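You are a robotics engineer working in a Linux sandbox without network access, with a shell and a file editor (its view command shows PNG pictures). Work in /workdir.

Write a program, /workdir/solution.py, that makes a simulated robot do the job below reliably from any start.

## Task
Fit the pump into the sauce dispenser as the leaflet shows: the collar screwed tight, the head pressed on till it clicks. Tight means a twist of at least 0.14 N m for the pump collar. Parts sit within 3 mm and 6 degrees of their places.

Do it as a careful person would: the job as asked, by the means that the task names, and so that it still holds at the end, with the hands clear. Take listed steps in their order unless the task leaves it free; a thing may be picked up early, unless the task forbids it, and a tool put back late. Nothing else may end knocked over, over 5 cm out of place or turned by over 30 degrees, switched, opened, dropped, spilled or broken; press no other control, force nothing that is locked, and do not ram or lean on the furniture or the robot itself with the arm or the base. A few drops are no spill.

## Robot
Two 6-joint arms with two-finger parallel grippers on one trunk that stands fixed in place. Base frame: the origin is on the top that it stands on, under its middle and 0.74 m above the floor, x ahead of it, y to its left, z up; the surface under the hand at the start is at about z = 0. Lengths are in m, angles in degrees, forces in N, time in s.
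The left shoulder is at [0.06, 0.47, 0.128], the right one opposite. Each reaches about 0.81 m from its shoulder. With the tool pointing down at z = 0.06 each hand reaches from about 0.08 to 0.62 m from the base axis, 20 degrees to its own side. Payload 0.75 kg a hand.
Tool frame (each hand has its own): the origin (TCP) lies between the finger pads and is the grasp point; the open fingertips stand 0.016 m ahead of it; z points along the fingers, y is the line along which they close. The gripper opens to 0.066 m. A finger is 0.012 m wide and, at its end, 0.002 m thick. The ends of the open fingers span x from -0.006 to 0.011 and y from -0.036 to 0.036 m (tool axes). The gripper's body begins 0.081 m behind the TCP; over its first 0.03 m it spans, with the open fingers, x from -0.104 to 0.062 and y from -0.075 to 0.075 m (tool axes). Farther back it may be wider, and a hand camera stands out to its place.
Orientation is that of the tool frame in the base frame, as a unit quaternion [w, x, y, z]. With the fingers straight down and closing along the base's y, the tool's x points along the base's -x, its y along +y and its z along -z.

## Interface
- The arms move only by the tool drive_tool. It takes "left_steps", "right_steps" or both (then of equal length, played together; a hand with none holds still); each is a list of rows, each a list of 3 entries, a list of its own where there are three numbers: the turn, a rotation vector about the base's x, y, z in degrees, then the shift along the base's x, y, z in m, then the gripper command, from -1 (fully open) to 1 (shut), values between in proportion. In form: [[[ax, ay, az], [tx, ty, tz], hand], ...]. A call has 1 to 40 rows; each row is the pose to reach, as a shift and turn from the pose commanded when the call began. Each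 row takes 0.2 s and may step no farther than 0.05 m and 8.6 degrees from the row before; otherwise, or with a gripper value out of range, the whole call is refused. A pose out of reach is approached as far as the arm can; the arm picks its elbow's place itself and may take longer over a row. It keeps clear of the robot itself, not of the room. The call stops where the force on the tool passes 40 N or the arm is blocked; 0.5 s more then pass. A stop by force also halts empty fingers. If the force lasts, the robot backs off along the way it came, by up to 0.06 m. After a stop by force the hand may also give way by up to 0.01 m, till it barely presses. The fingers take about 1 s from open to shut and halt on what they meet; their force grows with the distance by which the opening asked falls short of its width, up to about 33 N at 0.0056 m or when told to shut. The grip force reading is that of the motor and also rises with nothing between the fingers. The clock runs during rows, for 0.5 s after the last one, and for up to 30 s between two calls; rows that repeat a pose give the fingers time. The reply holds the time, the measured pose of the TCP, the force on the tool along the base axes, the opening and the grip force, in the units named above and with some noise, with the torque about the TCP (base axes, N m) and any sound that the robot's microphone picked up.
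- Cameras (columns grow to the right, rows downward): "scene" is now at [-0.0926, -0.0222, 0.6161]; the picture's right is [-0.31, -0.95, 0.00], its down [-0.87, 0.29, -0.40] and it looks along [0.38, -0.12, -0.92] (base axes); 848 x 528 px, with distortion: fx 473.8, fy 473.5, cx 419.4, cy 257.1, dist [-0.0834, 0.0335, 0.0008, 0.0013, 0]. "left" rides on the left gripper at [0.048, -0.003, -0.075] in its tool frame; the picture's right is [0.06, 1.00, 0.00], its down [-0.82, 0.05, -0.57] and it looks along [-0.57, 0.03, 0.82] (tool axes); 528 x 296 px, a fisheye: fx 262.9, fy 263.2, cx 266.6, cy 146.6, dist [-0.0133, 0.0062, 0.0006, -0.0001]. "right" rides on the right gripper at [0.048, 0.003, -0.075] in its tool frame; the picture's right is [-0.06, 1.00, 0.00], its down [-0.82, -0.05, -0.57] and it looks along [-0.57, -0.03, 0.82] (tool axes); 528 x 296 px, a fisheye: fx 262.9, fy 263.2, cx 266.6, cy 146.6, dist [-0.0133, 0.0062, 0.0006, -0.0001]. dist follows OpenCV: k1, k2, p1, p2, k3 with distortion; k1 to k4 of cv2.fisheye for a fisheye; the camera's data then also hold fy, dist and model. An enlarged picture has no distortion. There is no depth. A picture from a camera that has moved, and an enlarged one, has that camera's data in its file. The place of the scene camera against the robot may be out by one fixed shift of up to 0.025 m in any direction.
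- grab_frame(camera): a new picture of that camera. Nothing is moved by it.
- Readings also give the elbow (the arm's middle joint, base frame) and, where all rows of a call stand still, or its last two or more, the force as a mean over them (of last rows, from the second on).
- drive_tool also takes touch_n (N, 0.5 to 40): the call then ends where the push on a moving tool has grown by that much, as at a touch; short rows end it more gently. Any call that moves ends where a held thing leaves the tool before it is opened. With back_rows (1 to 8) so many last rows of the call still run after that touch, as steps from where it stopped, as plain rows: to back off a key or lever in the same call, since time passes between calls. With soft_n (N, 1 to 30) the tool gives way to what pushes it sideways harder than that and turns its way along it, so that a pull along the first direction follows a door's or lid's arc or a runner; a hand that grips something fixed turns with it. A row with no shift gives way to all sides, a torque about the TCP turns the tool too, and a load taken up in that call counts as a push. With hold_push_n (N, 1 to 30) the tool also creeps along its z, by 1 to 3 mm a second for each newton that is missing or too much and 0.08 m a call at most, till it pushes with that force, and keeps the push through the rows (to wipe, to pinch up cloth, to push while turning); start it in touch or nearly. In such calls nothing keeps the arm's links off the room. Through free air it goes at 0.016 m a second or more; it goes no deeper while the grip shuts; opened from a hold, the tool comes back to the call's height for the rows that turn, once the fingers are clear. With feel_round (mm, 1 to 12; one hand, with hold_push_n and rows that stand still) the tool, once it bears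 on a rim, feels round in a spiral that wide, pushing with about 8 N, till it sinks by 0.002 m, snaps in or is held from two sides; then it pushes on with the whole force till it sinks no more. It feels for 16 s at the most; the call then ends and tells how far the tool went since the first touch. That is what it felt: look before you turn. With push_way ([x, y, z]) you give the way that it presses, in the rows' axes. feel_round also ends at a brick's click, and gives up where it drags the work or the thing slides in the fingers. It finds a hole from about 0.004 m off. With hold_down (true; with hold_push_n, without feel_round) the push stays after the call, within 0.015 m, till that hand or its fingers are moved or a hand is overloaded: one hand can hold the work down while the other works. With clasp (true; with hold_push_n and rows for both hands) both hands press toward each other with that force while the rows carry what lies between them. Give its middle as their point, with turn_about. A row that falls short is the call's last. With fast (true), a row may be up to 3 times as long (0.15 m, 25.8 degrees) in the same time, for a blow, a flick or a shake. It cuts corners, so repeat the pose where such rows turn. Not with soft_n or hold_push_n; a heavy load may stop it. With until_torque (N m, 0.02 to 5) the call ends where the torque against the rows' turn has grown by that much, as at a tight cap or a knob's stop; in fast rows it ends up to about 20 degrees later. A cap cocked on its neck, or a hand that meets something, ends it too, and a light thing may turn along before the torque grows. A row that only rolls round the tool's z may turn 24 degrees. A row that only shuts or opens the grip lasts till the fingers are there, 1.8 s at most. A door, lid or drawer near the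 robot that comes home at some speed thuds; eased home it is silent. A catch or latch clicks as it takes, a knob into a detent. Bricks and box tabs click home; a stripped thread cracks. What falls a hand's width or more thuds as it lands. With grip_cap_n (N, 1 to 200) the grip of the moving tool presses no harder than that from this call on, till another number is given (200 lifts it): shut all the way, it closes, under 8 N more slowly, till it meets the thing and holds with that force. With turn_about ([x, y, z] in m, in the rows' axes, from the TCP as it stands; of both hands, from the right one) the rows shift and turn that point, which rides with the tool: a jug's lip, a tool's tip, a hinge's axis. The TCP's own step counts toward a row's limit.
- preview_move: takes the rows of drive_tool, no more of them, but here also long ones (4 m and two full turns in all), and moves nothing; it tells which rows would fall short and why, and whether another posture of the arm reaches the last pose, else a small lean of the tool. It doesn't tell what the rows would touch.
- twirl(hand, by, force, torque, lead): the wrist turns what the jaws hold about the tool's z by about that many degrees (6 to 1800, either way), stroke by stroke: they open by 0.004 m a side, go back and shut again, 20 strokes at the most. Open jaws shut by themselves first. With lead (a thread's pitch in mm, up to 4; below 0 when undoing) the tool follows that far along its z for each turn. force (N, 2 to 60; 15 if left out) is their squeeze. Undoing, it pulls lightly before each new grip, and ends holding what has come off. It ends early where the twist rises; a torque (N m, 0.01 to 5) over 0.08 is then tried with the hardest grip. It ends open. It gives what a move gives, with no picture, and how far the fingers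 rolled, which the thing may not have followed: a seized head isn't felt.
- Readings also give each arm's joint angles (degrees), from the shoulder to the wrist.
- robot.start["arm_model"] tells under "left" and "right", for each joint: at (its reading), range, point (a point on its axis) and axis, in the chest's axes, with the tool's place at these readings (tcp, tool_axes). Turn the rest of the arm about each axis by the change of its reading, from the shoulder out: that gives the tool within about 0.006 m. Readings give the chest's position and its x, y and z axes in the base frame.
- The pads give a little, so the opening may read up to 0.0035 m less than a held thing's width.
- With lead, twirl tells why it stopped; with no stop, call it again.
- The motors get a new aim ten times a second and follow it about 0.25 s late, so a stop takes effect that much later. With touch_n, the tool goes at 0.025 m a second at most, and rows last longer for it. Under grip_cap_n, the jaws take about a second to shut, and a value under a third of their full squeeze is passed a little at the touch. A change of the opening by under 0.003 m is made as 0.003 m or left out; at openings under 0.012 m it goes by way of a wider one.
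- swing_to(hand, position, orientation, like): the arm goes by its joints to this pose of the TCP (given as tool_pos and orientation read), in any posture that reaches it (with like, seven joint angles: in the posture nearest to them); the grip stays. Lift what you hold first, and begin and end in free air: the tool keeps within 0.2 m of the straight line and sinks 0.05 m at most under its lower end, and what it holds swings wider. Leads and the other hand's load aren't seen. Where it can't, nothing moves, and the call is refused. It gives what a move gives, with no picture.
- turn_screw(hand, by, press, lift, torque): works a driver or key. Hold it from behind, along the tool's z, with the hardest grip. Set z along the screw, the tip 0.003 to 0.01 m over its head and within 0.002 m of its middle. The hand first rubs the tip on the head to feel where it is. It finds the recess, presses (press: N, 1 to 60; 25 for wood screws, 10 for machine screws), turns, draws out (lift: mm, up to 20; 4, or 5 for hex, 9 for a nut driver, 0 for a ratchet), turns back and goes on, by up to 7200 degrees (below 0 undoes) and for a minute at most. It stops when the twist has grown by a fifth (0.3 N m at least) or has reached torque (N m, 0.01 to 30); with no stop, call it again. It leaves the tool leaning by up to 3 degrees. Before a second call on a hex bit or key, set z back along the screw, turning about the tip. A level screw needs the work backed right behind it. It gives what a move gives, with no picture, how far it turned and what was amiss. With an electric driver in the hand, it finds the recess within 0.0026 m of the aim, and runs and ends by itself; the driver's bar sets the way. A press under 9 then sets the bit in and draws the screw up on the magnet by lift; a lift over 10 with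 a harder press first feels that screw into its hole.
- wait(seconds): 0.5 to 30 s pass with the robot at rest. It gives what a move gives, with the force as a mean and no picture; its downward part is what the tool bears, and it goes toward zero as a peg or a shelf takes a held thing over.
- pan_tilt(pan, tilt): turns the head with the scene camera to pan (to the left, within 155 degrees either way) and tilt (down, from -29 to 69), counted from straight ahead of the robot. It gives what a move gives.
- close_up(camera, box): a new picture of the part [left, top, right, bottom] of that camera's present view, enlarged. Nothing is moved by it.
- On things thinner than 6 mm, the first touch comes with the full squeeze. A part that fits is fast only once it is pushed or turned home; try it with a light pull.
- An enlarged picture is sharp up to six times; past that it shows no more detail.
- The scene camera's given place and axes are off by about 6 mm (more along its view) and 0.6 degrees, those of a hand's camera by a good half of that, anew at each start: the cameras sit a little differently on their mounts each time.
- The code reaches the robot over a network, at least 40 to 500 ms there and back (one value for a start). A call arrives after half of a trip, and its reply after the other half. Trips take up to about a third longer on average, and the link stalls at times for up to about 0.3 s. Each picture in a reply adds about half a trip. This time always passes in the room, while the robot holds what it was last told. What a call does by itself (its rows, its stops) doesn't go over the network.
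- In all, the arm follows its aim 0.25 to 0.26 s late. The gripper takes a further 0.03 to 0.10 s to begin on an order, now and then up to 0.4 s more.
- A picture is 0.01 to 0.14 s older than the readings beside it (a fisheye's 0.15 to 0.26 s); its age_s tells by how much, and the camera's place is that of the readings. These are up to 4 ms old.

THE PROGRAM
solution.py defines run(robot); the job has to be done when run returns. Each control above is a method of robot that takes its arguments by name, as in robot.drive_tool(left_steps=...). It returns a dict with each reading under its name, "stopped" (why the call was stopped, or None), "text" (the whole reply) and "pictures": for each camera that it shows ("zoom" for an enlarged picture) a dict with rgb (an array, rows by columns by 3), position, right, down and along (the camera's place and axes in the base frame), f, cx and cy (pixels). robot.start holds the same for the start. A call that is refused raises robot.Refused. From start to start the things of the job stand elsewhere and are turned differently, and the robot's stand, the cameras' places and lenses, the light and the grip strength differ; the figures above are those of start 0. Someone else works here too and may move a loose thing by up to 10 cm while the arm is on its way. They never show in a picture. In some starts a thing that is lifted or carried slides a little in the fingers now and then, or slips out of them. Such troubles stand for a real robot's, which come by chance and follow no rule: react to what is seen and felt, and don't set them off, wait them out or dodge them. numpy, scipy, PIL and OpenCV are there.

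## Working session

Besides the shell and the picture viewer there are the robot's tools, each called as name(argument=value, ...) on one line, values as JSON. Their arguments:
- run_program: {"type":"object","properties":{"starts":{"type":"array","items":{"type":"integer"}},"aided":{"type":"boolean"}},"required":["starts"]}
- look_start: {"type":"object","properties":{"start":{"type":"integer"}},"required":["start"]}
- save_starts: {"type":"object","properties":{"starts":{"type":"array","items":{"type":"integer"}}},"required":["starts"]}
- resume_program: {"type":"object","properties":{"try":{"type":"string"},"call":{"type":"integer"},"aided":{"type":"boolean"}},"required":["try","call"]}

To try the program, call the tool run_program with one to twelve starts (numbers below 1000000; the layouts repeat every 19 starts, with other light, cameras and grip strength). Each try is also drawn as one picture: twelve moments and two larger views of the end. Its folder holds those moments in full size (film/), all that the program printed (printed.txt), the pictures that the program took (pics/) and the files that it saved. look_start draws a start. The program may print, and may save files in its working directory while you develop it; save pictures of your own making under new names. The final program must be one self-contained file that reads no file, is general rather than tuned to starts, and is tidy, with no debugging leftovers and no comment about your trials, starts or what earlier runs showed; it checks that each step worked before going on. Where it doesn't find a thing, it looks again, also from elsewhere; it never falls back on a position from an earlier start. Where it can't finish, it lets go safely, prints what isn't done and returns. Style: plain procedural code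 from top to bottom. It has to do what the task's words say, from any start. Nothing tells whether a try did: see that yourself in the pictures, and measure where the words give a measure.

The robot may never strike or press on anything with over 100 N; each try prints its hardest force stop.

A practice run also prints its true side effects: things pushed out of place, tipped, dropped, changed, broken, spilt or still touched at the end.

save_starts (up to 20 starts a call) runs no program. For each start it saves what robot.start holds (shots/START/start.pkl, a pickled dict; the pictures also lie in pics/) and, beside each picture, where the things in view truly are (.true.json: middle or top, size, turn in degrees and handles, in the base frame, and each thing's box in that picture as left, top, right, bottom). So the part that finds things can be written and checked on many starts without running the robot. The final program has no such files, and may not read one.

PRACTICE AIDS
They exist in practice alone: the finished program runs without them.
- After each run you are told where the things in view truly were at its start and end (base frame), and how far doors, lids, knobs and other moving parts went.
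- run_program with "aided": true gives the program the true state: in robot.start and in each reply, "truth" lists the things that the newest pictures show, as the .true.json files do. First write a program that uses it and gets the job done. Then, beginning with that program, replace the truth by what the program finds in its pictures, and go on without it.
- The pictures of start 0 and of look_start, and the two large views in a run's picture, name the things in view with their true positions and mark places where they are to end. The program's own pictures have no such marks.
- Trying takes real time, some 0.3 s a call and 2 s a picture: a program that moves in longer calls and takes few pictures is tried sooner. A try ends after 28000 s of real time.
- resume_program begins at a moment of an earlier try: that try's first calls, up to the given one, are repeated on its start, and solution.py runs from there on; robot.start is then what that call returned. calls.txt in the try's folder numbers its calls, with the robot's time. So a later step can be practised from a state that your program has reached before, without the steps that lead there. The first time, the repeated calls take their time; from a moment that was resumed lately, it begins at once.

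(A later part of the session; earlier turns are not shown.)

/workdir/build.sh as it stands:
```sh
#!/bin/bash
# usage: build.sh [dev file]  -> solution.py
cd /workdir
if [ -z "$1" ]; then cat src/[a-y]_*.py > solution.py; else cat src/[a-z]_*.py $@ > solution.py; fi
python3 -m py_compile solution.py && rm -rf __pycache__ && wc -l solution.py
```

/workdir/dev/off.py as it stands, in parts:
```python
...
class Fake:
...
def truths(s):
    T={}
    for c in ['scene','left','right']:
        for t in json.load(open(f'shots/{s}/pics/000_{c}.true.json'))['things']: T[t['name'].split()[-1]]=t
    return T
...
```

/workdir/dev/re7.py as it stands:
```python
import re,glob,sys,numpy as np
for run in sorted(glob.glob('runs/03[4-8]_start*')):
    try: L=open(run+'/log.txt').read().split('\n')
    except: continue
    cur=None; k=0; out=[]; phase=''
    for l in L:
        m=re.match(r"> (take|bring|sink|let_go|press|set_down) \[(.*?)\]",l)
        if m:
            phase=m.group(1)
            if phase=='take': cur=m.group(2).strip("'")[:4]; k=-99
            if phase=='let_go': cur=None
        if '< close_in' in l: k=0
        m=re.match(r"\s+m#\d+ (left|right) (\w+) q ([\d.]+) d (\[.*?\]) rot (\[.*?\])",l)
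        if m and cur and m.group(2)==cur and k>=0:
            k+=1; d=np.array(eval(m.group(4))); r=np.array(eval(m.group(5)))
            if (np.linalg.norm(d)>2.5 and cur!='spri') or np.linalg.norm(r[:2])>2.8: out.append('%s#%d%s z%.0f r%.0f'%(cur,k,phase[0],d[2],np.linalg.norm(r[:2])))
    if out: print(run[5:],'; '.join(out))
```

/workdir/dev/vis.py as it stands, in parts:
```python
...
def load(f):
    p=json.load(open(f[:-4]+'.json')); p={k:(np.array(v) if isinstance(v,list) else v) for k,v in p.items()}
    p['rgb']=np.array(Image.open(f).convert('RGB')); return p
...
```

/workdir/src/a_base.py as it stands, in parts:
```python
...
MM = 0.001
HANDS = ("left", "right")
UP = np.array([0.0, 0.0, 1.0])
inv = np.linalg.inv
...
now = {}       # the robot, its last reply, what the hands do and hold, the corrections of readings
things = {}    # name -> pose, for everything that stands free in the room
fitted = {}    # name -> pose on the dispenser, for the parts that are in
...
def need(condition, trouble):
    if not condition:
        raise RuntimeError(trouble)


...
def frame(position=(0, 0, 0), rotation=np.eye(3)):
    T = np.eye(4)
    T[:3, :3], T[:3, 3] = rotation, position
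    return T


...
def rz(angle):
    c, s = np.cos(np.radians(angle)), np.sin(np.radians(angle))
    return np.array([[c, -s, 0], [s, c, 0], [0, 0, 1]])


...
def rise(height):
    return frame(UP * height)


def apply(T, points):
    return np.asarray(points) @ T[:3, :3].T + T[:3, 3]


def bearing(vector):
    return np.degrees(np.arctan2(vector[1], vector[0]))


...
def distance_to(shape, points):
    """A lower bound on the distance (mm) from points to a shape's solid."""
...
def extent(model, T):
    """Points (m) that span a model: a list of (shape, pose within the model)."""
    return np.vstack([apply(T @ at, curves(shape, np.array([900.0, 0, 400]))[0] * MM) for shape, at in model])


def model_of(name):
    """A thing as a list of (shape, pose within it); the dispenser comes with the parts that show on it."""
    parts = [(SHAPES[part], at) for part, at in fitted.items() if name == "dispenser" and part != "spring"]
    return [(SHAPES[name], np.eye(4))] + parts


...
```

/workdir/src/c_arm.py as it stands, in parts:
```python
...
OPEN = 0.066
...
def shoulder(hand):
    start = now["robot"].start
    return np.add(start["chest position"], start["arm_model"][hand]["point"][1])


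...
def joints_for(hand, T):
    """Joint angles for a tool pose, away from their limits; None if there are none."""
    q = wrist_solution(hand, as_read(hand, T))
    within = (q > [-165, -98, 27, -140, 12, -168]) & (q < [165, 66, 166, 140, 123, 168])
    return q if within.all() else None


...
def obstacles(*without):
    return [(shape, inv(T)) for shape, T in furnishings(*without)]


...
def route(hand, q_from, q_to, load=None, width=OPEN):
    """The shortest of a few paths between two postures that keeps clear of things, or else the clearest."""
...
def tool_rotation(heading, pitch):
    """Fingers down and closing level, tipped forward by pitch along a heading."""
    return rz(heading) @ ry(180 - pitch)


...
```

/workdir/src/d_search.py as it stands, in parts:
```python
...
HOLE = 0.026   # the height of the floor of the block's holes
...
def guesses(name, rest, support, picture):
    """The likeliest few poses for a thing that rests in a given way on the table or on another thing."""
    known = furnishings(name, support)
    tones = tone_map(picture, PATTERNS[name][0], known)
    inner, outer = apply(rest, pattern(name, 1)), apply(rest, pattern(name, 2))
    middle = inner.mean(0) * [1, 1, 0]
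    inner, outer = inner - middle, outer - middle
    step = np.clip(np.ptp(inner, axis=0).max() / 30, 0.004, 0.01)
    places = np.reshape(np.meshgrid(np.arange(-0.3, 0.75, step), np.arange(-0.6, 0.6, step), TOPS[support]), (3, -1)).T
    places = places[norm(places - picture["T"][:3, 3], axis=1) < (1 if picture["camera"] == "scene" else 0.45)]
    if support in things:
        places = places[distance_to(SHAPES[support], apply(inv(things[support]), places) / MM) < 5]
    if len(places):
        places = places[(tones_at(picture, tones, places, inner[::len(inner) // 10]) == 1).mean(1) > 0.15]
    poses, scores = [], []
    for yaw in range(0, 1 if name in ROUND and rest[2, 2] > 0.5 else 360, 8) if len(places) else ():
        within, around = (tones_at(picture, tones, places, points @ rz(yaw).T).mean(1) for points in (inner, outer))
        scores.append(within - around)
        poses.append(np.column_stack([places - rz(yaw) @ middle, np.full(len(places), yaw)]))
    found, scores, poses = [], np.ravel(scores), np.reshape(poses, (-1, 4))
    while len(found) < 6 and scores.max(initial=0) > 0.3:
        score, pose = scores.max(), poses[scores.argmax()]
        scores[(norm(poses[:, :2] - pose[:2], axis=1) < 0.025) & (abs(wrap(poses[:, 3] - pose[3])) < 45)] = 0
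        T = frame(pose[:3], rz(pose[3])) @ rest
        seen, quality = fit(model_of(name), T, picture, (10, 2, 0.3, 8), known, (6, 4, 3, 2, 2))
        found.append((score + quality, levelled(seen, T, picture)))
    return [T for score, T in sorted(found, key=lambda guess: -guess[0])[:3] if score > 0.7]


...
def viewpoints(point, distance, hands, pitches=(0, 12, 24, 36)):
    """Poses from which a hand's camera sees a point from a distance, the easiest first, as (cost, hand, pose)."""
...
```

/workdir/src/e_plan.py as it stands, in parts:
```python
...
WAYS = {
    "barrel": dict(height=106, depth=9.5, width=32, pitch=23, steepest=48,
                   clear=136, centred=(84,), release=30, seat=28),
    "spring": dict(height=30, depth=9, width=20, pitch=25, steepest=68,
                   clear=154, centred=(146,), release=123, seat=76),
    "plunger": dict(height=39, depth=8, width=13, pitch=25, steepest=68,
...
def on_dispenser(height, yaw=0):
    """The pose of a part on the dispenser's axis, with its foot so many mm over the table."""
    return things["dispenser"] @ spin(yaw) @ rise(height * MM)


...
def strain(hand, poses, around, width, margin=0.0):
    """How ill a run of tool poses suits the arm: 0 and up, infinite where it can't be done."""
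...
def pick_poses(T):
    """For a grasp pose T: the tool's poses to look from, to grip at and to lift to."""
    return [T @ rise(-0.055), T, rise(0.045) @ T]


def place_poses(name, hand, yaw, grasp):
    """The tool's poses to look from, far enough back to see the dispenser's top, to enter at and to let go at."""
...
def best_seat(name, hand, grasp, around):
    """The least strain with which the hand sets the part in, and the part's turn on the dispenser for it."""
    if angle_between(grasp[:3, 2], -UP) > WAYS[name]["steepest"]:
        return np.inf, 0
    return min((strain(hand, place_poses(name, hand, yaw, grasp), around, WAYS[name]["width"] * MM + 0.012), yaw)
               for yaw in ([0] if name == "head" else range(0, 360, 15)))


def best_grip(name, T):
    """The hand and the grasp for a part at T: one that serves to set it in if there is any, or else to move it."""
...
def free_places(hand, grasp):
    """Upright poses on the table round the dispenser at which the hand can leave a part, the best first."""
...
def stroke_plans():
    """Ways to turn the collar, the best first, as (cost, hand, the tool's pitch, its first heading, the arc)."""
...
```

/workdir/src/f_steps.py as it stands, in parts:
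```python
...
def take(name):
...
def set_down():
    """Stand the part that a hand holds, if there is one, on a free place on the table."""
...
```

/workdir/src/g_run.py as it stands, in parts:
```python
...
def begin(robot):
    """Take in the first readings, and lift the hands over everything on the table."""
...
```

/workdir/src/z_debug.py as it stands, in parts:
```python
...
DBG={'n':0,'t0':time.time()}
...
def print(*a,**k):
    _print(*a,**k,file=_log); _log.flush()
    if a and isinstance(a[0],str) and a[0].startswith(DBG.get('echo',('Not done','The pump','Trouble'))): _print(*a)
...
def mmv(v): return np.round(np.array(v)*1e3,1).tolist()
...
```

```bash
cd /workdir && cat dev/ov.py | head -30; python3 -m dev.ov 3 460 041_start11 25-27 32 33 34 2>&1 | tail -3
```

```text
from dev.off import *
import cv2,glob
from PIL import Image,ImageDraw
ns=load_core(); globals().update(ns); np.set_printoptions(precision=2,suppress=True,linewidth=200)
def rec(run,n):
    d=pickle.load(open(f'runs/{run}/ov_{n:03d}.pkl','rb'))
    return d,add_gradients(dict(d['cam'],rgb=cv2.imdecode(d['jpg'],1)))
def draw(p,model,T,blockers=(),k=2,colour=(0,255,0),im=None,gamma=0.8):
    if im is None: im=cv2.resize((255*(p['rgb']/255.)**gamma).astype(np.uint8),None,fx=k,fy=k,interpolation=cv2.INTER_CUBIC)
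    if model:
        for u in outline(model,T,p,blockers)[1]: cv2.circle(im,tuple(((u+.5)*k-.5).round().astype(int).tolist()),1,colour,-1)
    return im
def sheet(items,cols=3,size=520,out='pics/m.png'):
    ims=[(t,Image.fromarray(i)) for t,i in items]; rows=(len(ims)+cols-1)//cols
    h=min(size,max(int(size*i.height/i.width) for _,i in ims)); M=Image.new('RGB',(cols*size,rows*h))
    for k,(t,i) in enumerate(ims):
        s=min(size/i.width,h/i.height); i=i.resize((int(s*i.width),int(s*i.height)),Image.LANCZOS); ImageDraw.Draw(i).text((3,3),t,fill=(255,255,0)); M.paste(i,(k%cols*size,k//cols*h))
    M.save(out)
if __name__=='__main__':
    cols,size=int(sys.argv[1]),int(sys.argv[2]); items=[]
    for a in sys.argv[3:]:
        if 'start' in a: run=a; continue
        if a[0]=='p':
            for f in sorted(glob.glob(f'runs/{run}/pics/{int(a[1:]):03d}_*.png')): items.append((f[5:],np.array(Image.open(f).convert('RGB'))))
            continue
        if a[0]=='f':
            f=sorted(glob.glob(f'runs/{run}/film/*'))[int(a[1:])]; items.append((f[5:],np.array(Image.open(f).convert('RGB')))); continue
        raw=a[0]=='r'; a=a.lstrip('r')
        for n in range(int(a.split('-')[0]),int(a.split('-')[-1])+1):
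            d,p=rec(run,n); items.append(('%s #%d %s q=%.2f'%(run,n,d['name'],d['q']),draw(p,None if raw else d['model'],d['U'],d['blockers'])))
```

View /workdir/pics/m.png

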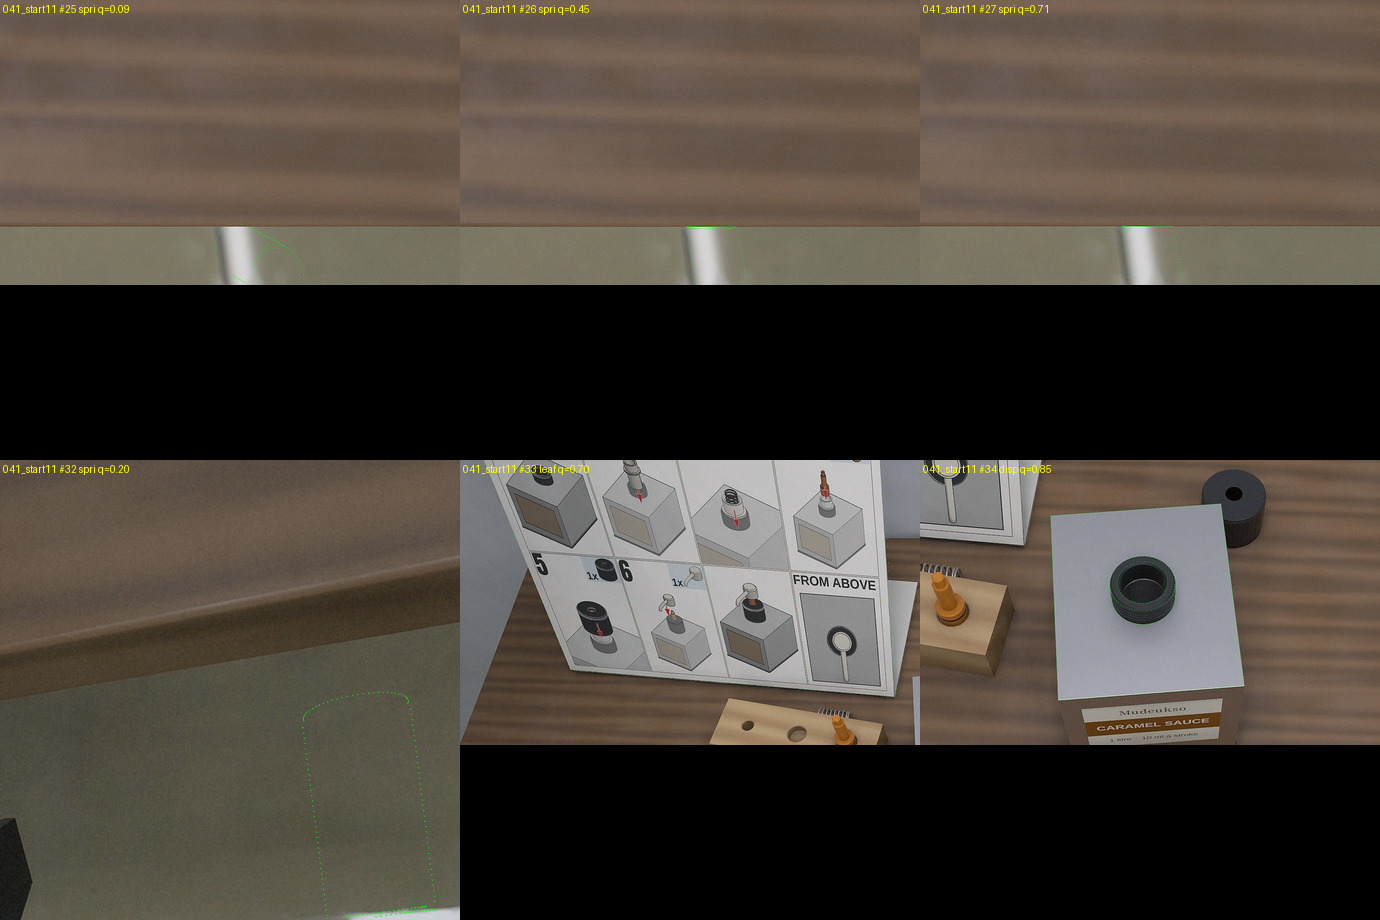

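```bash
cd /workdir && cat > /tmp/e4.py <<'EOF'
from dev.ed import *
sub(D,'np.arange(-0.3, 0.75, step)','np.arange(-0.18, 0.7, step)')
EOF
PYTHONPATH=.:$PYTHONPATH python3 /tmp/e4.py; ./build.sh dev/none.py; df -h /workdir | tail -1; du -sh runs
```

```text
1634 solution.py
/dev/vda        252G   12G   70G  15% /
10G	runs
```

run_program(starts=[99,100,101,102,103,104,105,106,107,108,109,110], aided=false)

```text
start 99: the program ran to its end; ended at 594 s after 361 calls; force stops 0; side effects: none; picture: runs/042_start99/film.png
truly, at the start (base frame, m): sauce dispenser middle [0.322, -0.124, 0.06], turned -54.0 degrees; pump barrel middle [0.147, -0.048, 0.056], turned -130.0 degrees; pump spring middle [0.292, 0.213, 0.046], turned -84.0 degrees; pump plunger middle [0.299, 0.153, 0.055], turned -84.0 degrees; pump collar middle [0.163, -0.137, 0.019], turned 80.0 degrees; pump head middle [0.349, -0.313, 0.012], turned 90.0 degrees; pump leaflet middle [0.517, 0.218, 0.133], turned -90.0 degrees; pump parts block middle [0.292, 0.213, 0.018], turned -84.0 degrees
truly, at the end (base frame, m): sauce dispenser middle [0.322, -0.124, 0.06], turned -54.0 degrees; pump barrel middle [0.321, -0.124, 0.084], turned -155.0 degrees; pump spring middle [0.321, -0.122, 0.096], turned -54.0 degrees; pump plunger middle [0.321, -0.124, 0.145], turned -85.0 degrees; pump collar middle [0.322, -0.124, 0.125], turned 105.0 degrees; pump head middle [0.298, -0.139, 0.177], turned -57.0 degrees; pump parts block middle [0.292, 0.212, 0.018], turned -84.0 degrees; pump leaflet middle [0.517, 0.218, 0.133], turned -90.0 degrees
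The pump is fitted: the collar is tight and the head has clicked on.

start 100: the program ran to its end; ended at 658 s after 385 calls; force stops 0; side effects: none; picture: runs/042_start100/film.png
truly, at the start (base frame, m): sauce dispenser middle [0.224, -0.083, 0.06], turned 137.0 degrees; pump barrel middle [-0.096, 0.036, 0.056], turned 48.0 degrees; pump spring middle [0.11, 0.141, 0.046], turned -103.0 degrees; pump plunger middle [0.097, 0.082, 0.055], turned -103.0 degrees; pump collar middle [0.045, -0.269, 0.019], turned -178.0 degrees; pump head middle [-0.078, -0.105, 0.012], turned -152.0 degrees; pump leaflet middle [0.379, 0.275, 0.133], turned -96.0 degrees
truly, at the end (base frame, m): sauce dispenser middle [0.224, -0.083, 0.06], turned 137.0 degrees; pump plunger middle [0.225, -0.083, 0.145], turned -132.0 degrees; pump collar middle [0.224, -0.083, 0.125], turned 156.0 degrees; pump head middle [0.244, -0.063, 0.177], turned 136.0 degrees; pump leaflet middle [0.379, 0.275, 0.133], turned -96.0 degrees
The pump is fitted: the collar is tight and the head has clicked on.

start 101: the program ran to its end; ended at 558 s after 378 calls; force stops 0; side effects: none; picture: runs/042_start101/film.png
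truly, at the start (base frame, m): sauce dispenser middle [0.147, -0.078, 0.06], turned 164.0 degrees; pump barrel middle [0.151, 0.108, 0.056], turned 114.0 degrees; pump spring middle [0.074, 0.164, 0.046], turned -91.0 degrees; pump plunger middle [0.073, 0.104, 0.055], turned -91.0 degrees; pump collar middle [0.236, -0.221, 0.019], turned 71.0 degrees; pump head middle [0.03, -0.247, 0.012], turned -139.0 degrees; pump leaflet middle [0.387, 0.206, 0.133], turned -89.0 degrees; pump parts block middle [0.074, 0.164, 0.018], turned -91.0 degrees
truly, at the end (base frame, m): sauce dispenser middle [0.147, -0.078, 0.06], turned 164.0 degrees; pump barrel middle [0.147, -0.079, 0.084], turned 115.0 degrees; pump spring middle [0.148, -0.078, 0.096], turned -89.0 degrees; pump plunger middle [0.147, -0.079, 0.145], turned -76.0 degrees; pump collar middle [0.147, -0.078, 0.125], turned 62.0 degrees; pump head middle [0.154, -0.052, 0.176], turned 164.0 degrees; pump leaflet middle [0.387, 0.206, 0.133], turned -89.0 degrees
Trouble: the collar is not where it was.
The pump is fitted: the collar is tight and the head has clicked on.

start 102: the program ran to its end; ended at 568 s after 368 calls; force stops 0; side effects: none; picture: runs/042_start102/film.png
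truly, at the start (base frame, m): sauce dispenser middle [0.367, 0.036, 0.06], turned -7.0 degrees; pump barrel middle [0.187, 0.454, 0.056], turned -32.0 degrees; pump spring middle [0.298, 0.238, 0.046], turned -93.0 degrees; pump plunger middle [0.295, 0.178, 0.055], turned -93.0 degrees; pump collar middle [0.536, -0.205, 0.019], turned -54.0 degrees; pump head middle [0.273, -0.135, 0.012], turned -119.0 degrees; pump parts block middle [0.298, 0.238, 0.018], turned -93.0 degrees; pump leaflet middle [0.58, 0.299, 0.133], turned -84.0 degrees
truly, at the end (base frame, m): sauce dispenser middle [0.367, 0.036, 0.06], turned -7.0 degrees; pump barrel middle [0.367, 0.036, 0.084], turned 159.0 degrees; pump spring middle [0.369, 0.036, 0.096], turned -91.0 degrees; pump plunger middle [0.368, 0.036, 0.145], turned -109.0 degrees; pump collar middle [0.367, 0.036, 0.125], turned -5.0 degrees; pump head middle [0.364, 0.008, 0.177], turned -7.0 degrees; pump parts block middle [0.297, 0.239, 0.018], turned -93.0 degrees; pump leaflet middle [0.58, 0.299, 0.133], turned -84.0 degrees
The pump is fitted: the collar is tight and the head has clicked on.

start 103: the program ran to its end; ended at 719 s after 446 calls; force stops 0; side effects: none; picture: runs/042_start103/film.png
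truly, at the start (base frame, m): sauce dispenser middle [0.355, 0.019, 0.06], turned 6.0 degrees; pump barrel middle [0.378, 0.216, 0.056], turned 52.0 degrees; pump spring middle [0.189, 0.153, 0.046], turned -80.0 degrees; pump plunger middle [0.199, 0.094, 0.055], turned -80.0 degrees; pump collar middle [0.236, -0.172, 0.019], turned -11.0 degrees; pump head middle [0.512, -0.186, 0.012], turned 76.0 degrees; pump parts block middle [0.189, 0.153, 0.018], turned -80.0 degrees; pump leaflet middle [0.556, 0.187, 0.133], turned -95.0 degrees
truly, at the end (base frame, m): sauce dispenser middle [0.355, 0.019, 0.06], turned 6.0 degrees; pump barrel middle [0.354, 0.019, 0.084], turned 43.0 degrees; pump spring middle [0.354, 0.017, 0.096], turned -110.0 degrees; pump plunger middle [0.355, 0.018, 0.145], turned -69.0 degrees; pump collar middle [0.355, 0.019, 0.125], turned -49.0 degrees; pump head middle [0.356, -0.009, 0.177], turned 3.0 degrees
The pump is fitted: the collar is tight and the head has clicked on.

start 104: the program ran to its end; ended at 536 s after 373 calls; force stops 0; side effects: none; picture: runs/042_start104/film.png
truly, at the start (base frame, m): sauce dispenser middle [0.158, -0.059, 0.06], turned -82.0 degrees; pump barrel middle [0.183, 0.064, 0.056], turned 100.0 degrees; pump spring middle [0.228, 0.219, 0.046], turned -96.0 degrees; pump plunger middle [0.222, 0.159, 0.055], turned -96.0 degrees; pump collar middle [0.306, 0.008, 0.019], turned -15.0 degrees; pump head middle [0.242, -0.189, 0.012], turned 92.0 degrees; pump leaflet middle [0.479, 0.212, 0.133], turned -84.0 degrees; pump parts block middle [0.228, 0.219, 0.018], turned -96.0 degrees
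truly, at the end (base frame, m): sauce dispenser middle [0.158, -0.059, 0.06], turned -82.0 degrees; pump barrel middle [0.158, -0.059, 0.084], turned 93.0 degrees; pump spring middle [0.158, -0.06, 0.096], turned -98.0 degrees; pump plunger middle [0.158, -0.059, 0.145], turned -112.0 degrees; pump collar middle [0.158, -0.059, 0.125], turned 29.0 degrees; pump head middle [0.131, -0.062, 0.177], turned -84.0 degrees; pump leaflet middle [0.479, 0.212, 0.133], turned -84.0 degrees; pump parts block middle [0.228, 0.219, 0.018], turned -96.0 degrees
The pump is fitted: the collar is tight and the head has clicked on.

start 105: the program ran to its end; ended at 570 s after 387 calls; force stops 0; side effects: none; picture: runs/042_start105/film.png
truly, at the start (base frame, m): sauce dispenser middle [0.227, -0.015, 0.06], turned 89.0 degrees; pump barrel middle [0.099, 0.305, 0.056], turned -109.0 degrees; pump spring middle [0.146, 0.204, 0.046], turned -73.0 degrees; pump plunger middle [0.163, 0.146, 0.055], turned -73.0 degrees; pump collar middle [0.433, -0.099, 0.019], turned 45.0 degrees; pump head middle [0.152, -0.208, 0.012], turned -10.0 degrees; pump leaflet middle [0.395, 0.337, 0.133], turned -99.0 degrees; pump parts block middle [0.146, 0.204, 0.018], turned -73.0 degrees
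truly, at the end (base frame, m): sauce dispenser middle [0.227, -0.015, 0.06], turned 89.0 degrees; pump barrel middle [0.227, -0.016, 0.084], turned -110.0 degrees; pump spring middle [0.227, -0.017, 0.096], turned -51.0 degrees; pump plunger middle [0.227, -0.016, 0.145], turned -62.0 degrees; pump collar middle [0.227, -0.015, 0.125], turned 21.0 degrees; pump head middle [0.255, -0.017, 0.177], turned 88.0 degrees; pump leaflet middle [0.395, 0.337, 0.133], turned -99.0 degrees
Trouble: the collar is not where it was.
The pump is fitted: the collar is tight and the head has clicked on.

start 106: the program ran to its end; ended at 612 s after 391 calls; force stops 0; side effects: none; picture: runs/042_start106/film.png
truly, at the start (base frame, m): sauce dispenser middle [0.235, 0.014, 0.06], turned -85.0 degrees; pump barrel middle [0.068, 0.157, 0.056], turned -156.0 degrees; pump spring middle [0.277, 0.223, 0.046], turned -101.0 degrees; pump plunger middle [0.265, 0.165, 0.055], turned -101.0 degrees; pump collar middle [0.377, -0.057, 0.019], turned -116.0 degrees; pump head middle [0.245, -0.233, 0.012], turned 102.0 degrees; pump parts block middle [0.277, 0.223, 0.018], turned -101.0 degrees; pump leaflet middle [0.468, 0.319, 0.133], turned -96.0 degrees
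truly, at the end (base frame, m): sauce dispenser middle [0.234, 0.014, 0.06], turned -85.0 degrees; pump barrel middle [0.234, 0.014, 0.084], turned -136.0 degrees; pump spring middle [0.236, 0.013, 0.096], turned -109.0 degrees; pump plunger middle [0.234, 0.014, 0.145], turned -101.0 degrees; pump collar middle [0.234, 0.014, 0.125], turned -166.0 degrees; pump head middle [0.207, 0.011, 0.177], turned -84.0 degrees; pump leaflet middle [0.468, 0.319, 0.133], turned -96.0 degrees; pump parts block middle [0.277, 0.224, 0.018], turned -101.0 degrees
The pump is fitted: the collar is tight and the head has clicked on.

start 107: the program ran to its end; ended at 579 s after 388 calls; force stops 0; side effects: none; picture: runs/042_start107/film.png
truly, at the start (base frame, m): sauce dispenser middle [0.157, -0.085, 0.06], turned 86.0 degrees; pump barrel middle [0.059, 0.182, 0.056], turned -16.0 degrees; pump spring middle [0.229, 0.122, 0.046], turned -69.0 degrees; pump plunger middle [0.25, 0.066, 0.055], turned -69.0 degrees; pump collar middle [0.077, -0.329, 0.019], turned -62.0 degrees; pump head middle [0.212, -0.21, 0.012], turned -82.0 degrees; pump leaflet middle [0.436, 0.181, 0.133], turned -91.0 degrees
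truly, at the end (base frame, m): sauce dispenser middle [0.157, -0.085, 0.06], turned 86.0 degrees; pump barrel middle [0.157, -0.085, 0.084], turned -5.0 degrees; pump spring middle [0.158, -0.085, 0.096], turned -81.0 degrees; pump plunger middle [0.157, -0.085, 0.145], turned -80.0 degrees; pump collar middle [0.157, -0.085, 0.125], turned -156.0 degrees; pump head middle [0.184, -0.086, 0.177], turned 88.0 degrees; pump leaflet middle [0.436, 0.181, 0.133], turned -91.0 degrees
Trouble: the collar is not where it was.
The pump is fitted: the collar is tight and the head has clicked on.

start 108: the program ran to its end; ended at 574 s after 415 calls; force stops 0; side effects: none; picture: runs/042_start108/film.png
truly, at the start (base frame, m): sauce dispenser middle [0.396, -0.06, 0.06], turned -170.0 degrees; pump barrel middle [0.223, -0.021, 0.056], turned -135.0 degrees; pump spring middle [0.347, 0.192, 0.046], turned -68.0 degrees; pump plunger middle [0.369, 0.136, 0.055], turned -68.0 degrees; pump collar middle [0.533, -0.12, 0.019], turned 170.0 degrees; pump head middle [0.245, -0.405, 0.012], turned -56.0 degrees; pump parts block middle [0.347, 0.192, 0.018], turned -68.0 degrees; pump leaflet middle [0.577, 0.265, 0.133], turned -91.0 degrees
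truly, at the end (base frame, m): sauce dispenser middle [0.396, -0.06, 0.06], turned -170.0 degrees; pump barrel middle [0.396, -0.06, 0.084], turned -156.0 degrees; pump spring middle [0.395, -0.059, 0.096], turned -129.0 degrees; pump plunger middle [0.396, -0.06, 0.145], turned -97.0 degrees; pump collar middle [0.396, -0.06, 0.125], turned 118.0 degrees; pump head middle [0.39, -0.033, 0.176], turned -168.0 degrees; pump leaflet middle [0.577, 0.265, 0.133], turned -91.0 degrees; pump parts block middle [0.347, 0.191, 0.018], turned -68.0 degrees
The pump is fitted: the collar is tight and the head has clicked on.

start 109: the program ran to its end; ended at 515 s after 353 calls; force stops 0; side effects: none; picture: runs/042_start109/film.png
truly, at the start (base frame, m): sauce dispenser middle [0.354, -0.116, 0.06], turned 165.0 degrees; pump barrel middle [0.179, 0.088, 0.056], turned 138.0 degrees; pump spring middle [0.424, 0.136, 0.046], turned -70.0 degrees; pump plunger middle [0.445, 0.079, 0.055], turned -70.0 degrees; pump collar middle [0.16, -0.19, 0.019], turned 34.0 degrees; pump head middle [0.459, -0.338, 0.012], turned 154.0 degrees; pump parts block middle [0.424, 0.136, 0.018], turned -70.0 degrees; pump leaflet middle [0.661, 0.126, 0.133], turned -90.0 degrees
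truly, at the end (base frame, m): sauce dispenser middle [0.354, -0.116, 0.06], turned 165.0 degrees; pump barrel middle [0.354, -0.116, 0.084], turned 110.0 degrees; pump spring middle [0.353, -0.117, 0.096], turned -96.0 degrees; pump plunger middle [0.354, -0.116, 0.145], turned -104.0 degrees; pump collar middle [0.354, -0.116, 0.125], turned -2.0 degrees; pump head middle [0.361, -0.089, 0.176], turned 166.0 degrees
The pump is fitted: the collar is tight and the head has clicked on.

start 110: the program ran to its end; ended at 523 s after 365 calls; force stops 0; side effects: none; picture: runs/042_start110/film.png
truly, at the start (base frame, m): sauce dispenser middle [0.237, -0.032, 0.06], turned -92.0 degrees; pump barrel middle [0.214, 0.145, 0.056], turned -131.0 degrees; pump spring middle [0.304, 0.164, 0.046], turned -98.0 degrees; pump plunger middle [0.295, 0.105, 0.055], turned -98.0 degrees; pump collar middle [0.393, -0.116, 0.019], turned -155.0 degrees; pump head middle [0.382, -0.299, 0.012], turned -126.0 degrees; pump leaflet middle [0.488, 0.195, 0.133], turned -93.0 degrees; pump parts block middle [0.304, 0.164, 0.018], turned -98.0 degrees
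truly, at the end (base frame, m): sauce dispenser middle [0.237, -0.032, 0.06], turned -92.0 degrees; pump barrel middle [0.237, -0.032, 0.084], turned -154.0 degrees; pump spring middle [0.237, -0.034, 0.096], turned -110.0 degrees; pump plunger middle [0.237, -0.032, 0.145], turned -122.0 degrees; pump collar middle [0.237, -0.032, 0.125], turned 180.0 degrees; pump head middle [0.209, -0.032, 0.177], turned -91.0 degrees; pump leaflet middle [0.488, 0.195, 0.133], turned -93.0 degrees
The pump is fitted: the collar is tight and the head has clicked on.
```

```bash
cd /workdir && python3 -m dev.re2 042 | cut -c1-220; python3 -m dev.re6 042 | cut -c1-200; for s in 101 105 107; do grep -E "< survey|Trouble" runs/042_start$s/log.txt | grep -oE "'collar': \[[^]]*\]|Trouble.*" | uniq | tr '\n' ' '; echo; done; sed -i 's/03\[4-8\]/042/' dev/re7.py; python3 -m dev.re7
```

```text
042_start100 ba:-1.3 sp:-0.6 pl:1.2 co:-0.2 | snaps 1 | trouble 0 | ['end real=1633 calls 385 t 657.8']
042_start101 ba:-1.6 sp:-3.0 pl:1.1 co:-0.4 | snaps 1 | trouble 1 | ['end real=1553 calls 378 t 558.2']
042_start102 ba:0.5 sp:-0.9 pl:-1.5 co:-1.7 | snaps 1 | trouble 0 | ['end real=1516 calls 368 t 568.3']
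042_start103 ba:-1.6 sp:0.5 pl:1.4 co:-0.9 | snaps 1 | trouble 0 | ['end real=1790 calls 446 t 718.9']
042_start104 ba:-1.7 sp:-1.2 pl:-2.2 co:1.2 | snaps 1 | trouble 0 | ['end real=1434 calls 373 t 535.7']
042_start105 ba:-2.1 sp:-1.0 pl:-2.8 co:-2.1 | snaps 1 | trouble 1 | ['end real=1570 calls 387 t 570.1']
042_start106 ba:-1.7 sp:-2.2 pl:-2.7 co:0.8 | snaps 1 | trouble 0 | ['end real=1645 calls 391 t 611.5']
042_start107 ba:-1.6 sp:-2.6 pl:0.3 co:-1.5 | snaps 1 | trouble 1 | ['end real=1540 calls 388 t 578.5']
042_start108 ba:0.8 sp:-1.2 pl:-1.2 co:-0.6 | snaps 1 | trouble 0 | ['end real=1611 calls 415 t 573.5']
042_start109 ba:-1.0 sp:0.3 pl:-3.3 co:-1.3 | snaps 1 | trouble 0 | ['end real=1405 calls 353 t 514.7']
042_start110 ba:1.0 sp:-1.4 pl:-2.3 co:-0.9 | snaps 1 | trouble 0 | ['end real=1451 calls 365 t 523.3']
042_start99 ba:1.3 sp:-2.9 pl:0.3 co:-1.6 | snaps 1 | trouble 0 | ['end real=1566 calls 361 t 594.1']
042_start100 290 r row 15 / 33 total 789 moved in tool [-0.4 -0.5  7.5] w 52.0/9 tw -0.16 F [-0.6, 0.5, -0.3] free tw [ 0.03  0.1  -0.    0.12 -0.01  0.07  0.02]
042_start101 289 r row 19 / 33 total 805 moved in tool [-0.7  0.7  6.7] w 51.6/10 tw -0.15 F [0.1, -1.2, 0.5] free tw [0.08 0.06 0.01 0.03 0.04 0.06 0.03]
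042_start102 283 l row 16 / 33 total 793 moved in tool [ 0.3 -0.9 -0.4] w 51.6/10 tw -0.20 F [3.8, -5.0, 1.0] free tw [0.08 0.04 0.06 0.05 0.05 0.05 0.03]
042_start103 344 l row 8 / 38 total 944 moved in tool [-0.9  1.5  4.2] w 52.4/11 tw -0.15 F [-7.6, 12.0, -1.1] free tw [0.04 0.05 0.04 0.08 0.01 0.04 0.07]
042_start104 300 r row 22 / 33 total 816 moved in tool [ 2.  -2.3  5.9] w 51.5/10 tw -0.11 F [-0.1, -1.0, -0.7] free tw [0.05 0.06 0.03 0.04 0.07 0.05 0.02]
042_start105 294 r row 15 / 33 total 787 moved in tool [ 1.8 -1.4  7.5] w 52.4/10 tw -0.14 F [-2.9, -5.6, -0.3] free tw [0.08 0.02 0.04 0.04 0.05 0.08 0.03]
042_start106 299 r row 15 / 33 total 790 moved in tool [1.2 0.6 2.5] w 52.1/12 tw -0.19 F [0.4, 3.4, 4.0] free tw [0.06 0.03 0.02 0.06 0.05 0.04 0.05]
042_start107 315 r row 21 / 33 total 809 moved in tool [1.1 0.  7.2] w 51.7/10 tw -0.19 F [0.3, 1.4, 0.0] free tw [0.08 0.06 0.05 0.07 0.09 0.04 0.08]
042_start108 311 r row 16 / 33 total 792 moved in tool [-0.3  0.9  2.4] w 51.5/10 tw -0.17 F [3.2, 4.1, 1.9] free tw [0.05 0.04 0.04 0.02 0.05 0.05 0.04]
042_start109 278 r row 14 / 33 total 787 moved in tool [ 0.8 -1.1  7.4] w 52.2/11 tw -0.19 F [4.1, 6.0, 2.6] free tw [0.04 0.09 0.07 0.06 0.   0.05 0.07]
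042_start110 286 r row 15 / 33 total 789 moved in tool [-1.4 -0.4  7.6] w 51.6/10 tw -0.20 F [-2.6, -4.2, -0.2] free tw [0.06 0.03 0.09 0.04 0.03 0.07 0.02]
042_start99 287 r row 20 / 33 total 810 moved in tool [ 5.3 -0.4  7.4] w 51.4/10 tw -0.19 F [-0.9, 0.0, 0.1] free tw [0.08 0.06 0.03 0.04 0.06 0.07 0.1 ]
'collar': [235.2, -220.0, 0.0, 0] Trouble: the collar is not where it was. 'collar': [296.2, -224.7, 0.0, 0] 
'collar': [431.1, -98.8, 0.0, 0] 'collar': [431.1, -98.7, 0.0, 0] Trouble: the collar is not where it was. 'collar': [384.8, -162.1, 0.0, 0] 
'collar': [79.9, -326.5, 0.0, 0] Trouble: the collar is not where it was. 'collar': [143.3, -319.6, 0.0, 0] 
042_start102 barr#2t z-0 r2
042_start103 head#1t z0 r0
```

View /workdir/runs/042_start105/film.png

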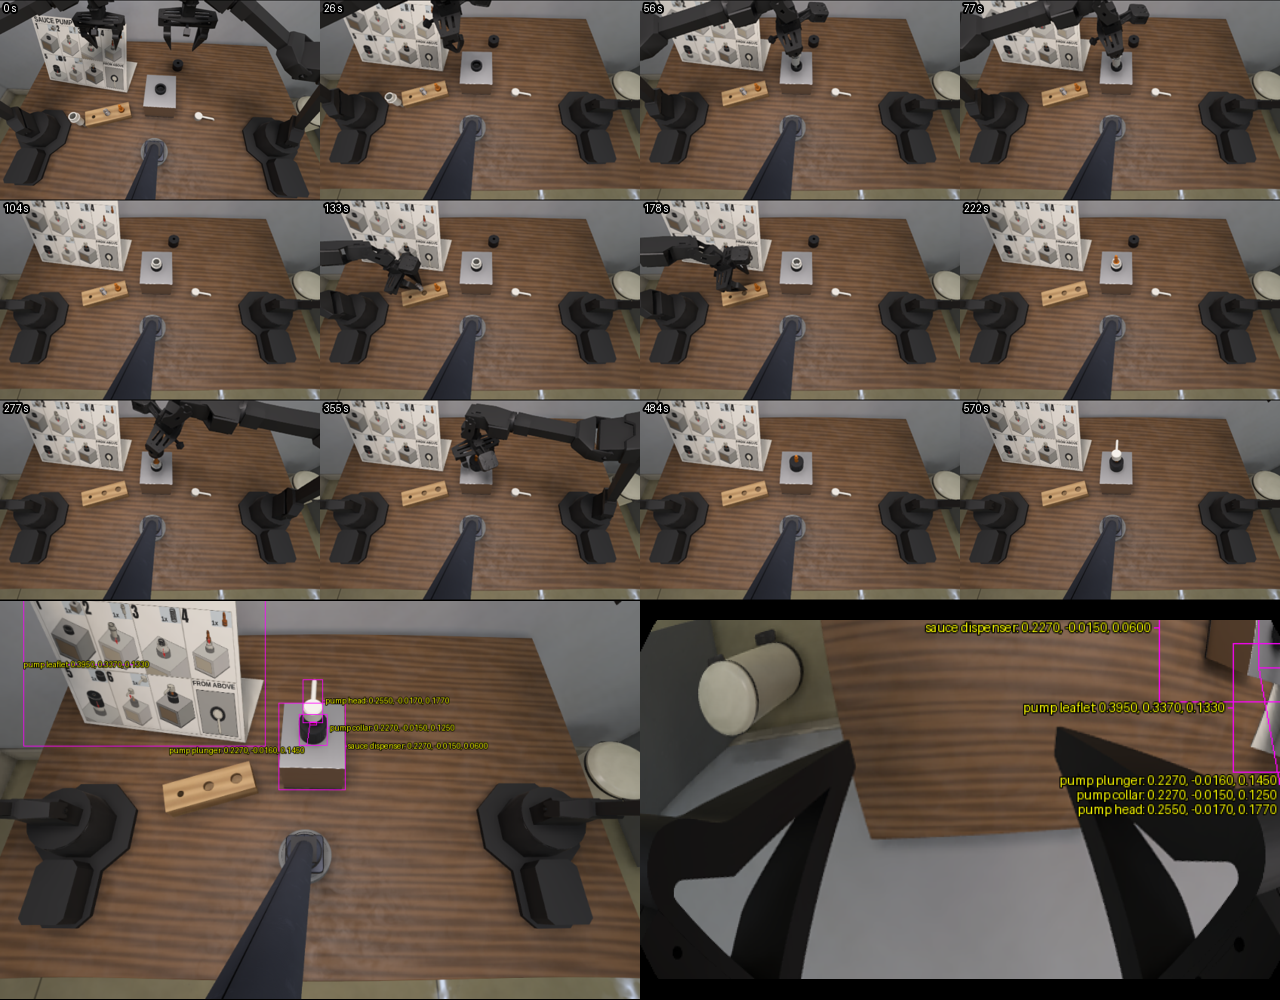

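```bash
cd /workdir && cat dev/t_plan.py; python3 - <<'EOF'
from dev.off import *
import glob,os
print(sorted(int(os.path.basename(p)) for p in glob.glob('shots/*')))
for s in range(19):
    T=truths(s); print(s,' '.join('%s(%.2f,%.2f,%d)'%(n[:2],*T[n]['centre'][:2],T[n]['yaw']) for n in ('dispenser','barrel','spring','collar','head','leaflet') if n in T))
EOF
```

```text
from dev.st import *
np.set_printoptions(precision=0,suppress=True)
ns['within_reach']=lambda h,T:True
for s in map(int,sys.argv[1:]):
    d=pickle.load(open(f'shots/{s}/start.pkl','rb')); begin(Fake(d)); out={}
    for n,t in truths(s).items():
        T=frame([*t['centre'][:2],t['foot_top_z'][0]],rz(t['yaw'])); things[n]=T@frame([0,0.0275,0]) if n=='head' else T
    if 'block' not in things: things['block']=rise(-0.026)@things['spring']
    line_=''; t=time.time()
    for name in ('barrel','spring','plunger','collar','head'):
        if name in things:
            try:
                h,g=best_grip(name,things[name]); c1=strain(h,pick_poses(things[name]@g),obstacles(name),OPEN); del things[name]; c,yaw=best_seat(name,h,g,obstacles())
                a=joints_for(h,pick_poses(T:=(frame()))[0]) if 0 else None
                line_+=f' | {name[:4]} {h[0]} p{angle_between(g[:3,2],-UP):.0f} {c1:.1f}+{c:.1f}'; now['hand']=h
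            except RuntimeError as e: line_+=f' | {name} NONE'; del things[name]
        fitted[name]=rise(WAYS[name]['seat']*MM)
        if name=='collar':
            w=stroke_plans(); line_+=' | turn %s p%d arc%d'%(w[0][1][0],w[0][2],w[0][4]) if w else ' | turn NONE'; fitted[name]=rise(.1057)
    print(s,line_,'%.1fs'%(time.time()-t),flush=True)
[0, 1, 2, 3, 4, 5, 6, 7, 8, 9, 10, 11, 12, 13, 14, 15, 16, 17, 18]
0 di(0.20,-0.02,-114) ba(0.30,0.14,-8) sp(0.14,0.19,-64) co(0.17,-0.20,84) he(0.07,-0.26,-94) le(0.47,0.25,-80)
1 di(0.32,0.01,-87) ba(0.39,0.25,174) sp(0.34,0.19,-105) co(0.20,-0.37,153) he(0.30,-0.12,-43) le(0.60,0.18,-90)
2 di(0.16,-0.06,52) ba(0.03,0.11,105) sp(0.24,0.19,-92) co(0.34,-0.14,126) he(0.12,-0.25,74) le(0.42,0.28,-98)
3 di(0.20,-0.08,157) ba(0.30,0.26,175) sp(0.31,0.14,-66) co(0.34,-0.26,42) he(0.36,-0.39,-18) le(0.53,0.18,-97)
4 di(0.32,-0.12,-54) ba(0.15,-0.05,-130) sp(0.29,0.21,-84) co(0.16,-0.14,80) he(0.35,-0.31,90) le(0.52,0.22,-90)
5 di(0.22,-0.08,137) sp(0.11,0.14,-103) co(0.04,-0.27,-178) he(-0.08,-0.10,-152) le(0.38,0.28,-96)
6 di(0.15,-0.08,164) ba(0.15,0.11,114) sp(0.07,0.16,-91) co(0.24,-0.22,71) he(0.03,-0.25,-139) le(0.39,0.21,-89)
7 di(0.37,0.04,-7) ba(0.19,0.45,-32) sp(0.30,0.24,-93) co(0.54,-0.20,-54) he(0.27,-0.14,-119) le(0.58,0.30,-84)
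8 di(0.35,0.02,6) ba(0.38,0.22,52) sp(0.19,0.15,-80) co(0.24,-0.17,-11) he(0.51,-0.19,76) le(0.56,0.19,-95)
9 di(0.16,-0.06,-82) ba(0.18,0.06,100) sp(0.23,0.22,-96) co(0.31,0.01,-15) he(0.24,-0.19,92) le(0.48,0.21,-84)
10 di(0.23,-0.01,89) ba(0.10,0.30,-109) sp(0.14,0.20,-73) co(0.43,-0.10,45) he(0.15,-0.21,-10) le(0.40,0.34,-99)
11 di(0.23,0.01,-85) ba(0.07,0.16,-156) sp(0.28,0.22,-101) co(0.38,-0.06,-116) he(0.24,-0.23,102) le(0.47,0.32,-96)
12 di(0.16,-0.09,86) ba(0.06,0.18,-16) sp(0.23,0.12,-69) co(0.08,-0.33,-62) he(0.21,-0.21,-82) le(0.44,0.18,-91)
13 di(0.40,-0.06,-170) ba(0.22,-0.02,-135) sp(0.35,0.19,-68) co(0.53,-0.12,170) he(0.24,-0.41,-56) le(0.58,0.27,-91)
14 di(0.35,-0.12,165) ba(0.18,0.09,138) sp(0.42,0.14,-70) co(0.16,-0.19,34) he(0.46,-0.34,154) le(0.66,0.13,-90)
15 di(0.24,-0.03,-92) ba(0.21,0.14,-131) sp(0.30,0.16,-98) co(0.39,-0.12,-156) he(0.38,-0.30,-126) le(0.49,0.20,-93)
16 di(0.23,-0.03,-122) ba(0.33,0.26,105) sp(0.25,0.19,-87) co(0.33,-0.20,166) he(0.17,-0.35,140) le(0.53,0.25,-81)
17 di(0.27,-0.05,76) ba(0.26,0.20,154) sp(0.13,0.17,-59) co(0.08,-0.14,-14) he(0.27,-0.26,-28) le(0.47,0.26,-86)
18 di(0.17,0.03,-92) ba(0.27,0.35,137) sp(0.30,0.25,-99) co(0.20,-0.10,88) he(0.42,-0.20,21) le(0.48,0.26,-95)
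```

```bash
cd /workdir && cat > dev/t_rand.py <<'EOF'
import os; os.environ['OMP_NUM_THREADS']=os.environ['OPENBLAS_NUM_THREADS']='1'
from dev.st import *
from multiprocessing import Pool
ns['within_reach']=lambda h,T:True
D0=pickle.load(open('shots/0/start.pkl','rb'))
def gap(name,T):
    p=extent(model_of(name),T); p=np.vstack([p,p*[1,1,0]+0.01*UP])[::3]
    return min(distance_to(s,apply(b,p)/MM).min() for s,b in obstacles())
def layout(seed):
    r=np.random.default_rng(seed); U=r.uniform
    while True:
        begin(Fake(D0))
        def put(name,x,y,yaw,g=25):
            for _ in range(30):
                T=frame([U(*x),U(*y),0],rz(U(*yaw)))
                if gap(name,T)>g: things[name]=T; return True
        if not put('dispenser',(.14,.42),(-.13,.05),(-180,180)): continue
        x=things['dispenser'][0,3]
        if not put('block',(x-.17,x+.13),(.12,.26),(-106,-57)): continue
        bx=things['block'][0,3]
        if not put('leaflet',(max(.37,bx+.17),max(.4,bx+.36)),(.12,.34),(-100,-80)): continue
        things['spring']=things['block']@rise(HOLE); things['plunger']=things['block']@frame([.06,0,HOLE])
        if put('barrel',(x-.3,x+.1),(-.05,.45),(0,1)) and put('collar',(x-.2,x+.2),(-.38,.01),(0,1)) and put('head',(x-.3,x+.25),(-.41,-.1),(-180,180)): return
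def parked(h): return joints_for(h,frame(shoulder(h)*[1,1,0]+[0.24,0,0.35],tool_rotation(0,0)))
def one(seed):
    layout(seed); L=' '.join('%s(%.2f,%.2f,%d)'%(n[:2],*T[:2,3],bearing(T[:,0])) for n,T in things.items() if n not in('spring','plunger')); bad=[]; notes=[]
    for name in WAYS:
        for k in range(3):
            try: h,g=best_grip(name,things[name])
            except RuntimeError: bad.append(name+' no grip'); break
            T=things[name]; v=viewpoints(on_dispenser(150)[:3,3],0.22,[h])
            if not v: bad.append(name+' no check view '+h)
            elif route(h,v[0][2] is not None and joints_for(h,v[0][2]),joints_for(h,pick_poses(T@g)[0])) is None: bad.append(name+' no route to pick')
            c1=strain(h,pick_poses(T@g),obstacles(name),OPEN); del things[name]
            c,yaw=best_seat(name,h,g,obstacles()); now['hand']=h
            if c<np.inf:
                if route(h,joints_for(h,pick_poses(T@g)[2]),joints_for(h,place_poses(name,h,yaw,g)[0]),extent(model_of(name),inv(g))[::20],WAYS[name]['width']*MM) is None: bad.append(name+' no route to seat')
                if c+c1>12: notes.append('%s cost %.0f+%.0f'%(name,c1,c))
                break
            P=free_places(h,g); notes.append(name+' regrip')
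            if not P: bad.append(name+' no place'); break
            things[name]=P[0]
        else: bad.append(name+' endless regrip')
        things.pop(name,None); fitted[name]=rise(WAYS[name]['seat']*MM)
        if name=='spring' and not any(viewpoints(on_dispenser(150)[:3,3],0.16,[h],(0,6,12)) for h in HANDS): bad.append('no inspect view')
        if name=='collar':
            w=stroke_plans()
            if not w: bad.append('no stroke')
            elif w[0][4]<90: notes.append('arc %d'%w[0][4])
            fitted[name]=rise(.1057)
    return seed,L,bad,notes
if __name__=='__main__':
    with Pool(2) as p:
        R=p.map(one,range(int(sys.argv[1]),int(sys.argv[2])),1)
    from collections import Counter
    print(Counter(b for r in R for b in r[2])); print(Counter(n.split(' cost')[0]+(' cost' if 'cost' in n else '') for r in R for n in r[3]))
    for s,L,b,n in R:
        if b: print(s,L,b,n)
EOF
time python3 -m dev.t_rand 0 60
```

```text
Counter()
Counter()
real	3m11.130s
user	6m1.555s
sys	0m0.191s
```

```bash
cd /workdir && sed -i 's/if c+c1>12:/if c+c1>7:/; s/elif w\[0\]\[4\]<90/elif w[0][4]<110/' dev/t_rand.py && python3 - <<'EOF'
from dev.t_rand import *
for s in range(3): print(one(s))
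EOF
timeout 560 python3 -m dev.t_rand 60 210
```

```text
(0, 'di(0.32,-0.08,-165) bl(0.15,0.23,-61) le(0.46,0.28,-89) ba(0.29,0.14,0) co(0.36,-0.25,0) he(0.51,-0.34,44)', [], [])
(1, 'di(0.28,0.04,-128) bl(0.12,0.23,-79) le(0.47,0.31,-90) ba(0.09,-0.05,0) co(0.37,-0.05,0) he(0.10,-0.21,109)', [], [])
(2, 'di(0.21,-0.08,113) bl(0.07,0.20,-70) le(0.41,0.24,-96) ba(0.25,0.27,0) co(0.34,-0.19,0) he(0.10,-0.25,-102)', [], [])
Counter()
Counter({'head regrip': 3, 'arc 100': 3, 'barrel regrip': 1, 'head cost': 1})
```

```bash
cd /workdir && cat > dev/d2.py <<'EOF'


_bring=bring; _done=set()
def bring(name):
    if name not in _done:
        take(name); _done.add(name); set_down(); print('SETDOWN',name,mmv(things[name][:3,3]) if name in things else None)
        need(False,'forced '+name)
    return _bring(name)
DBG['echo']=('Not done','The pump','Trouble: the','Trouble: n')
EOF
./build.sh dev/d2.py
```

```text
1642 solution.py
```

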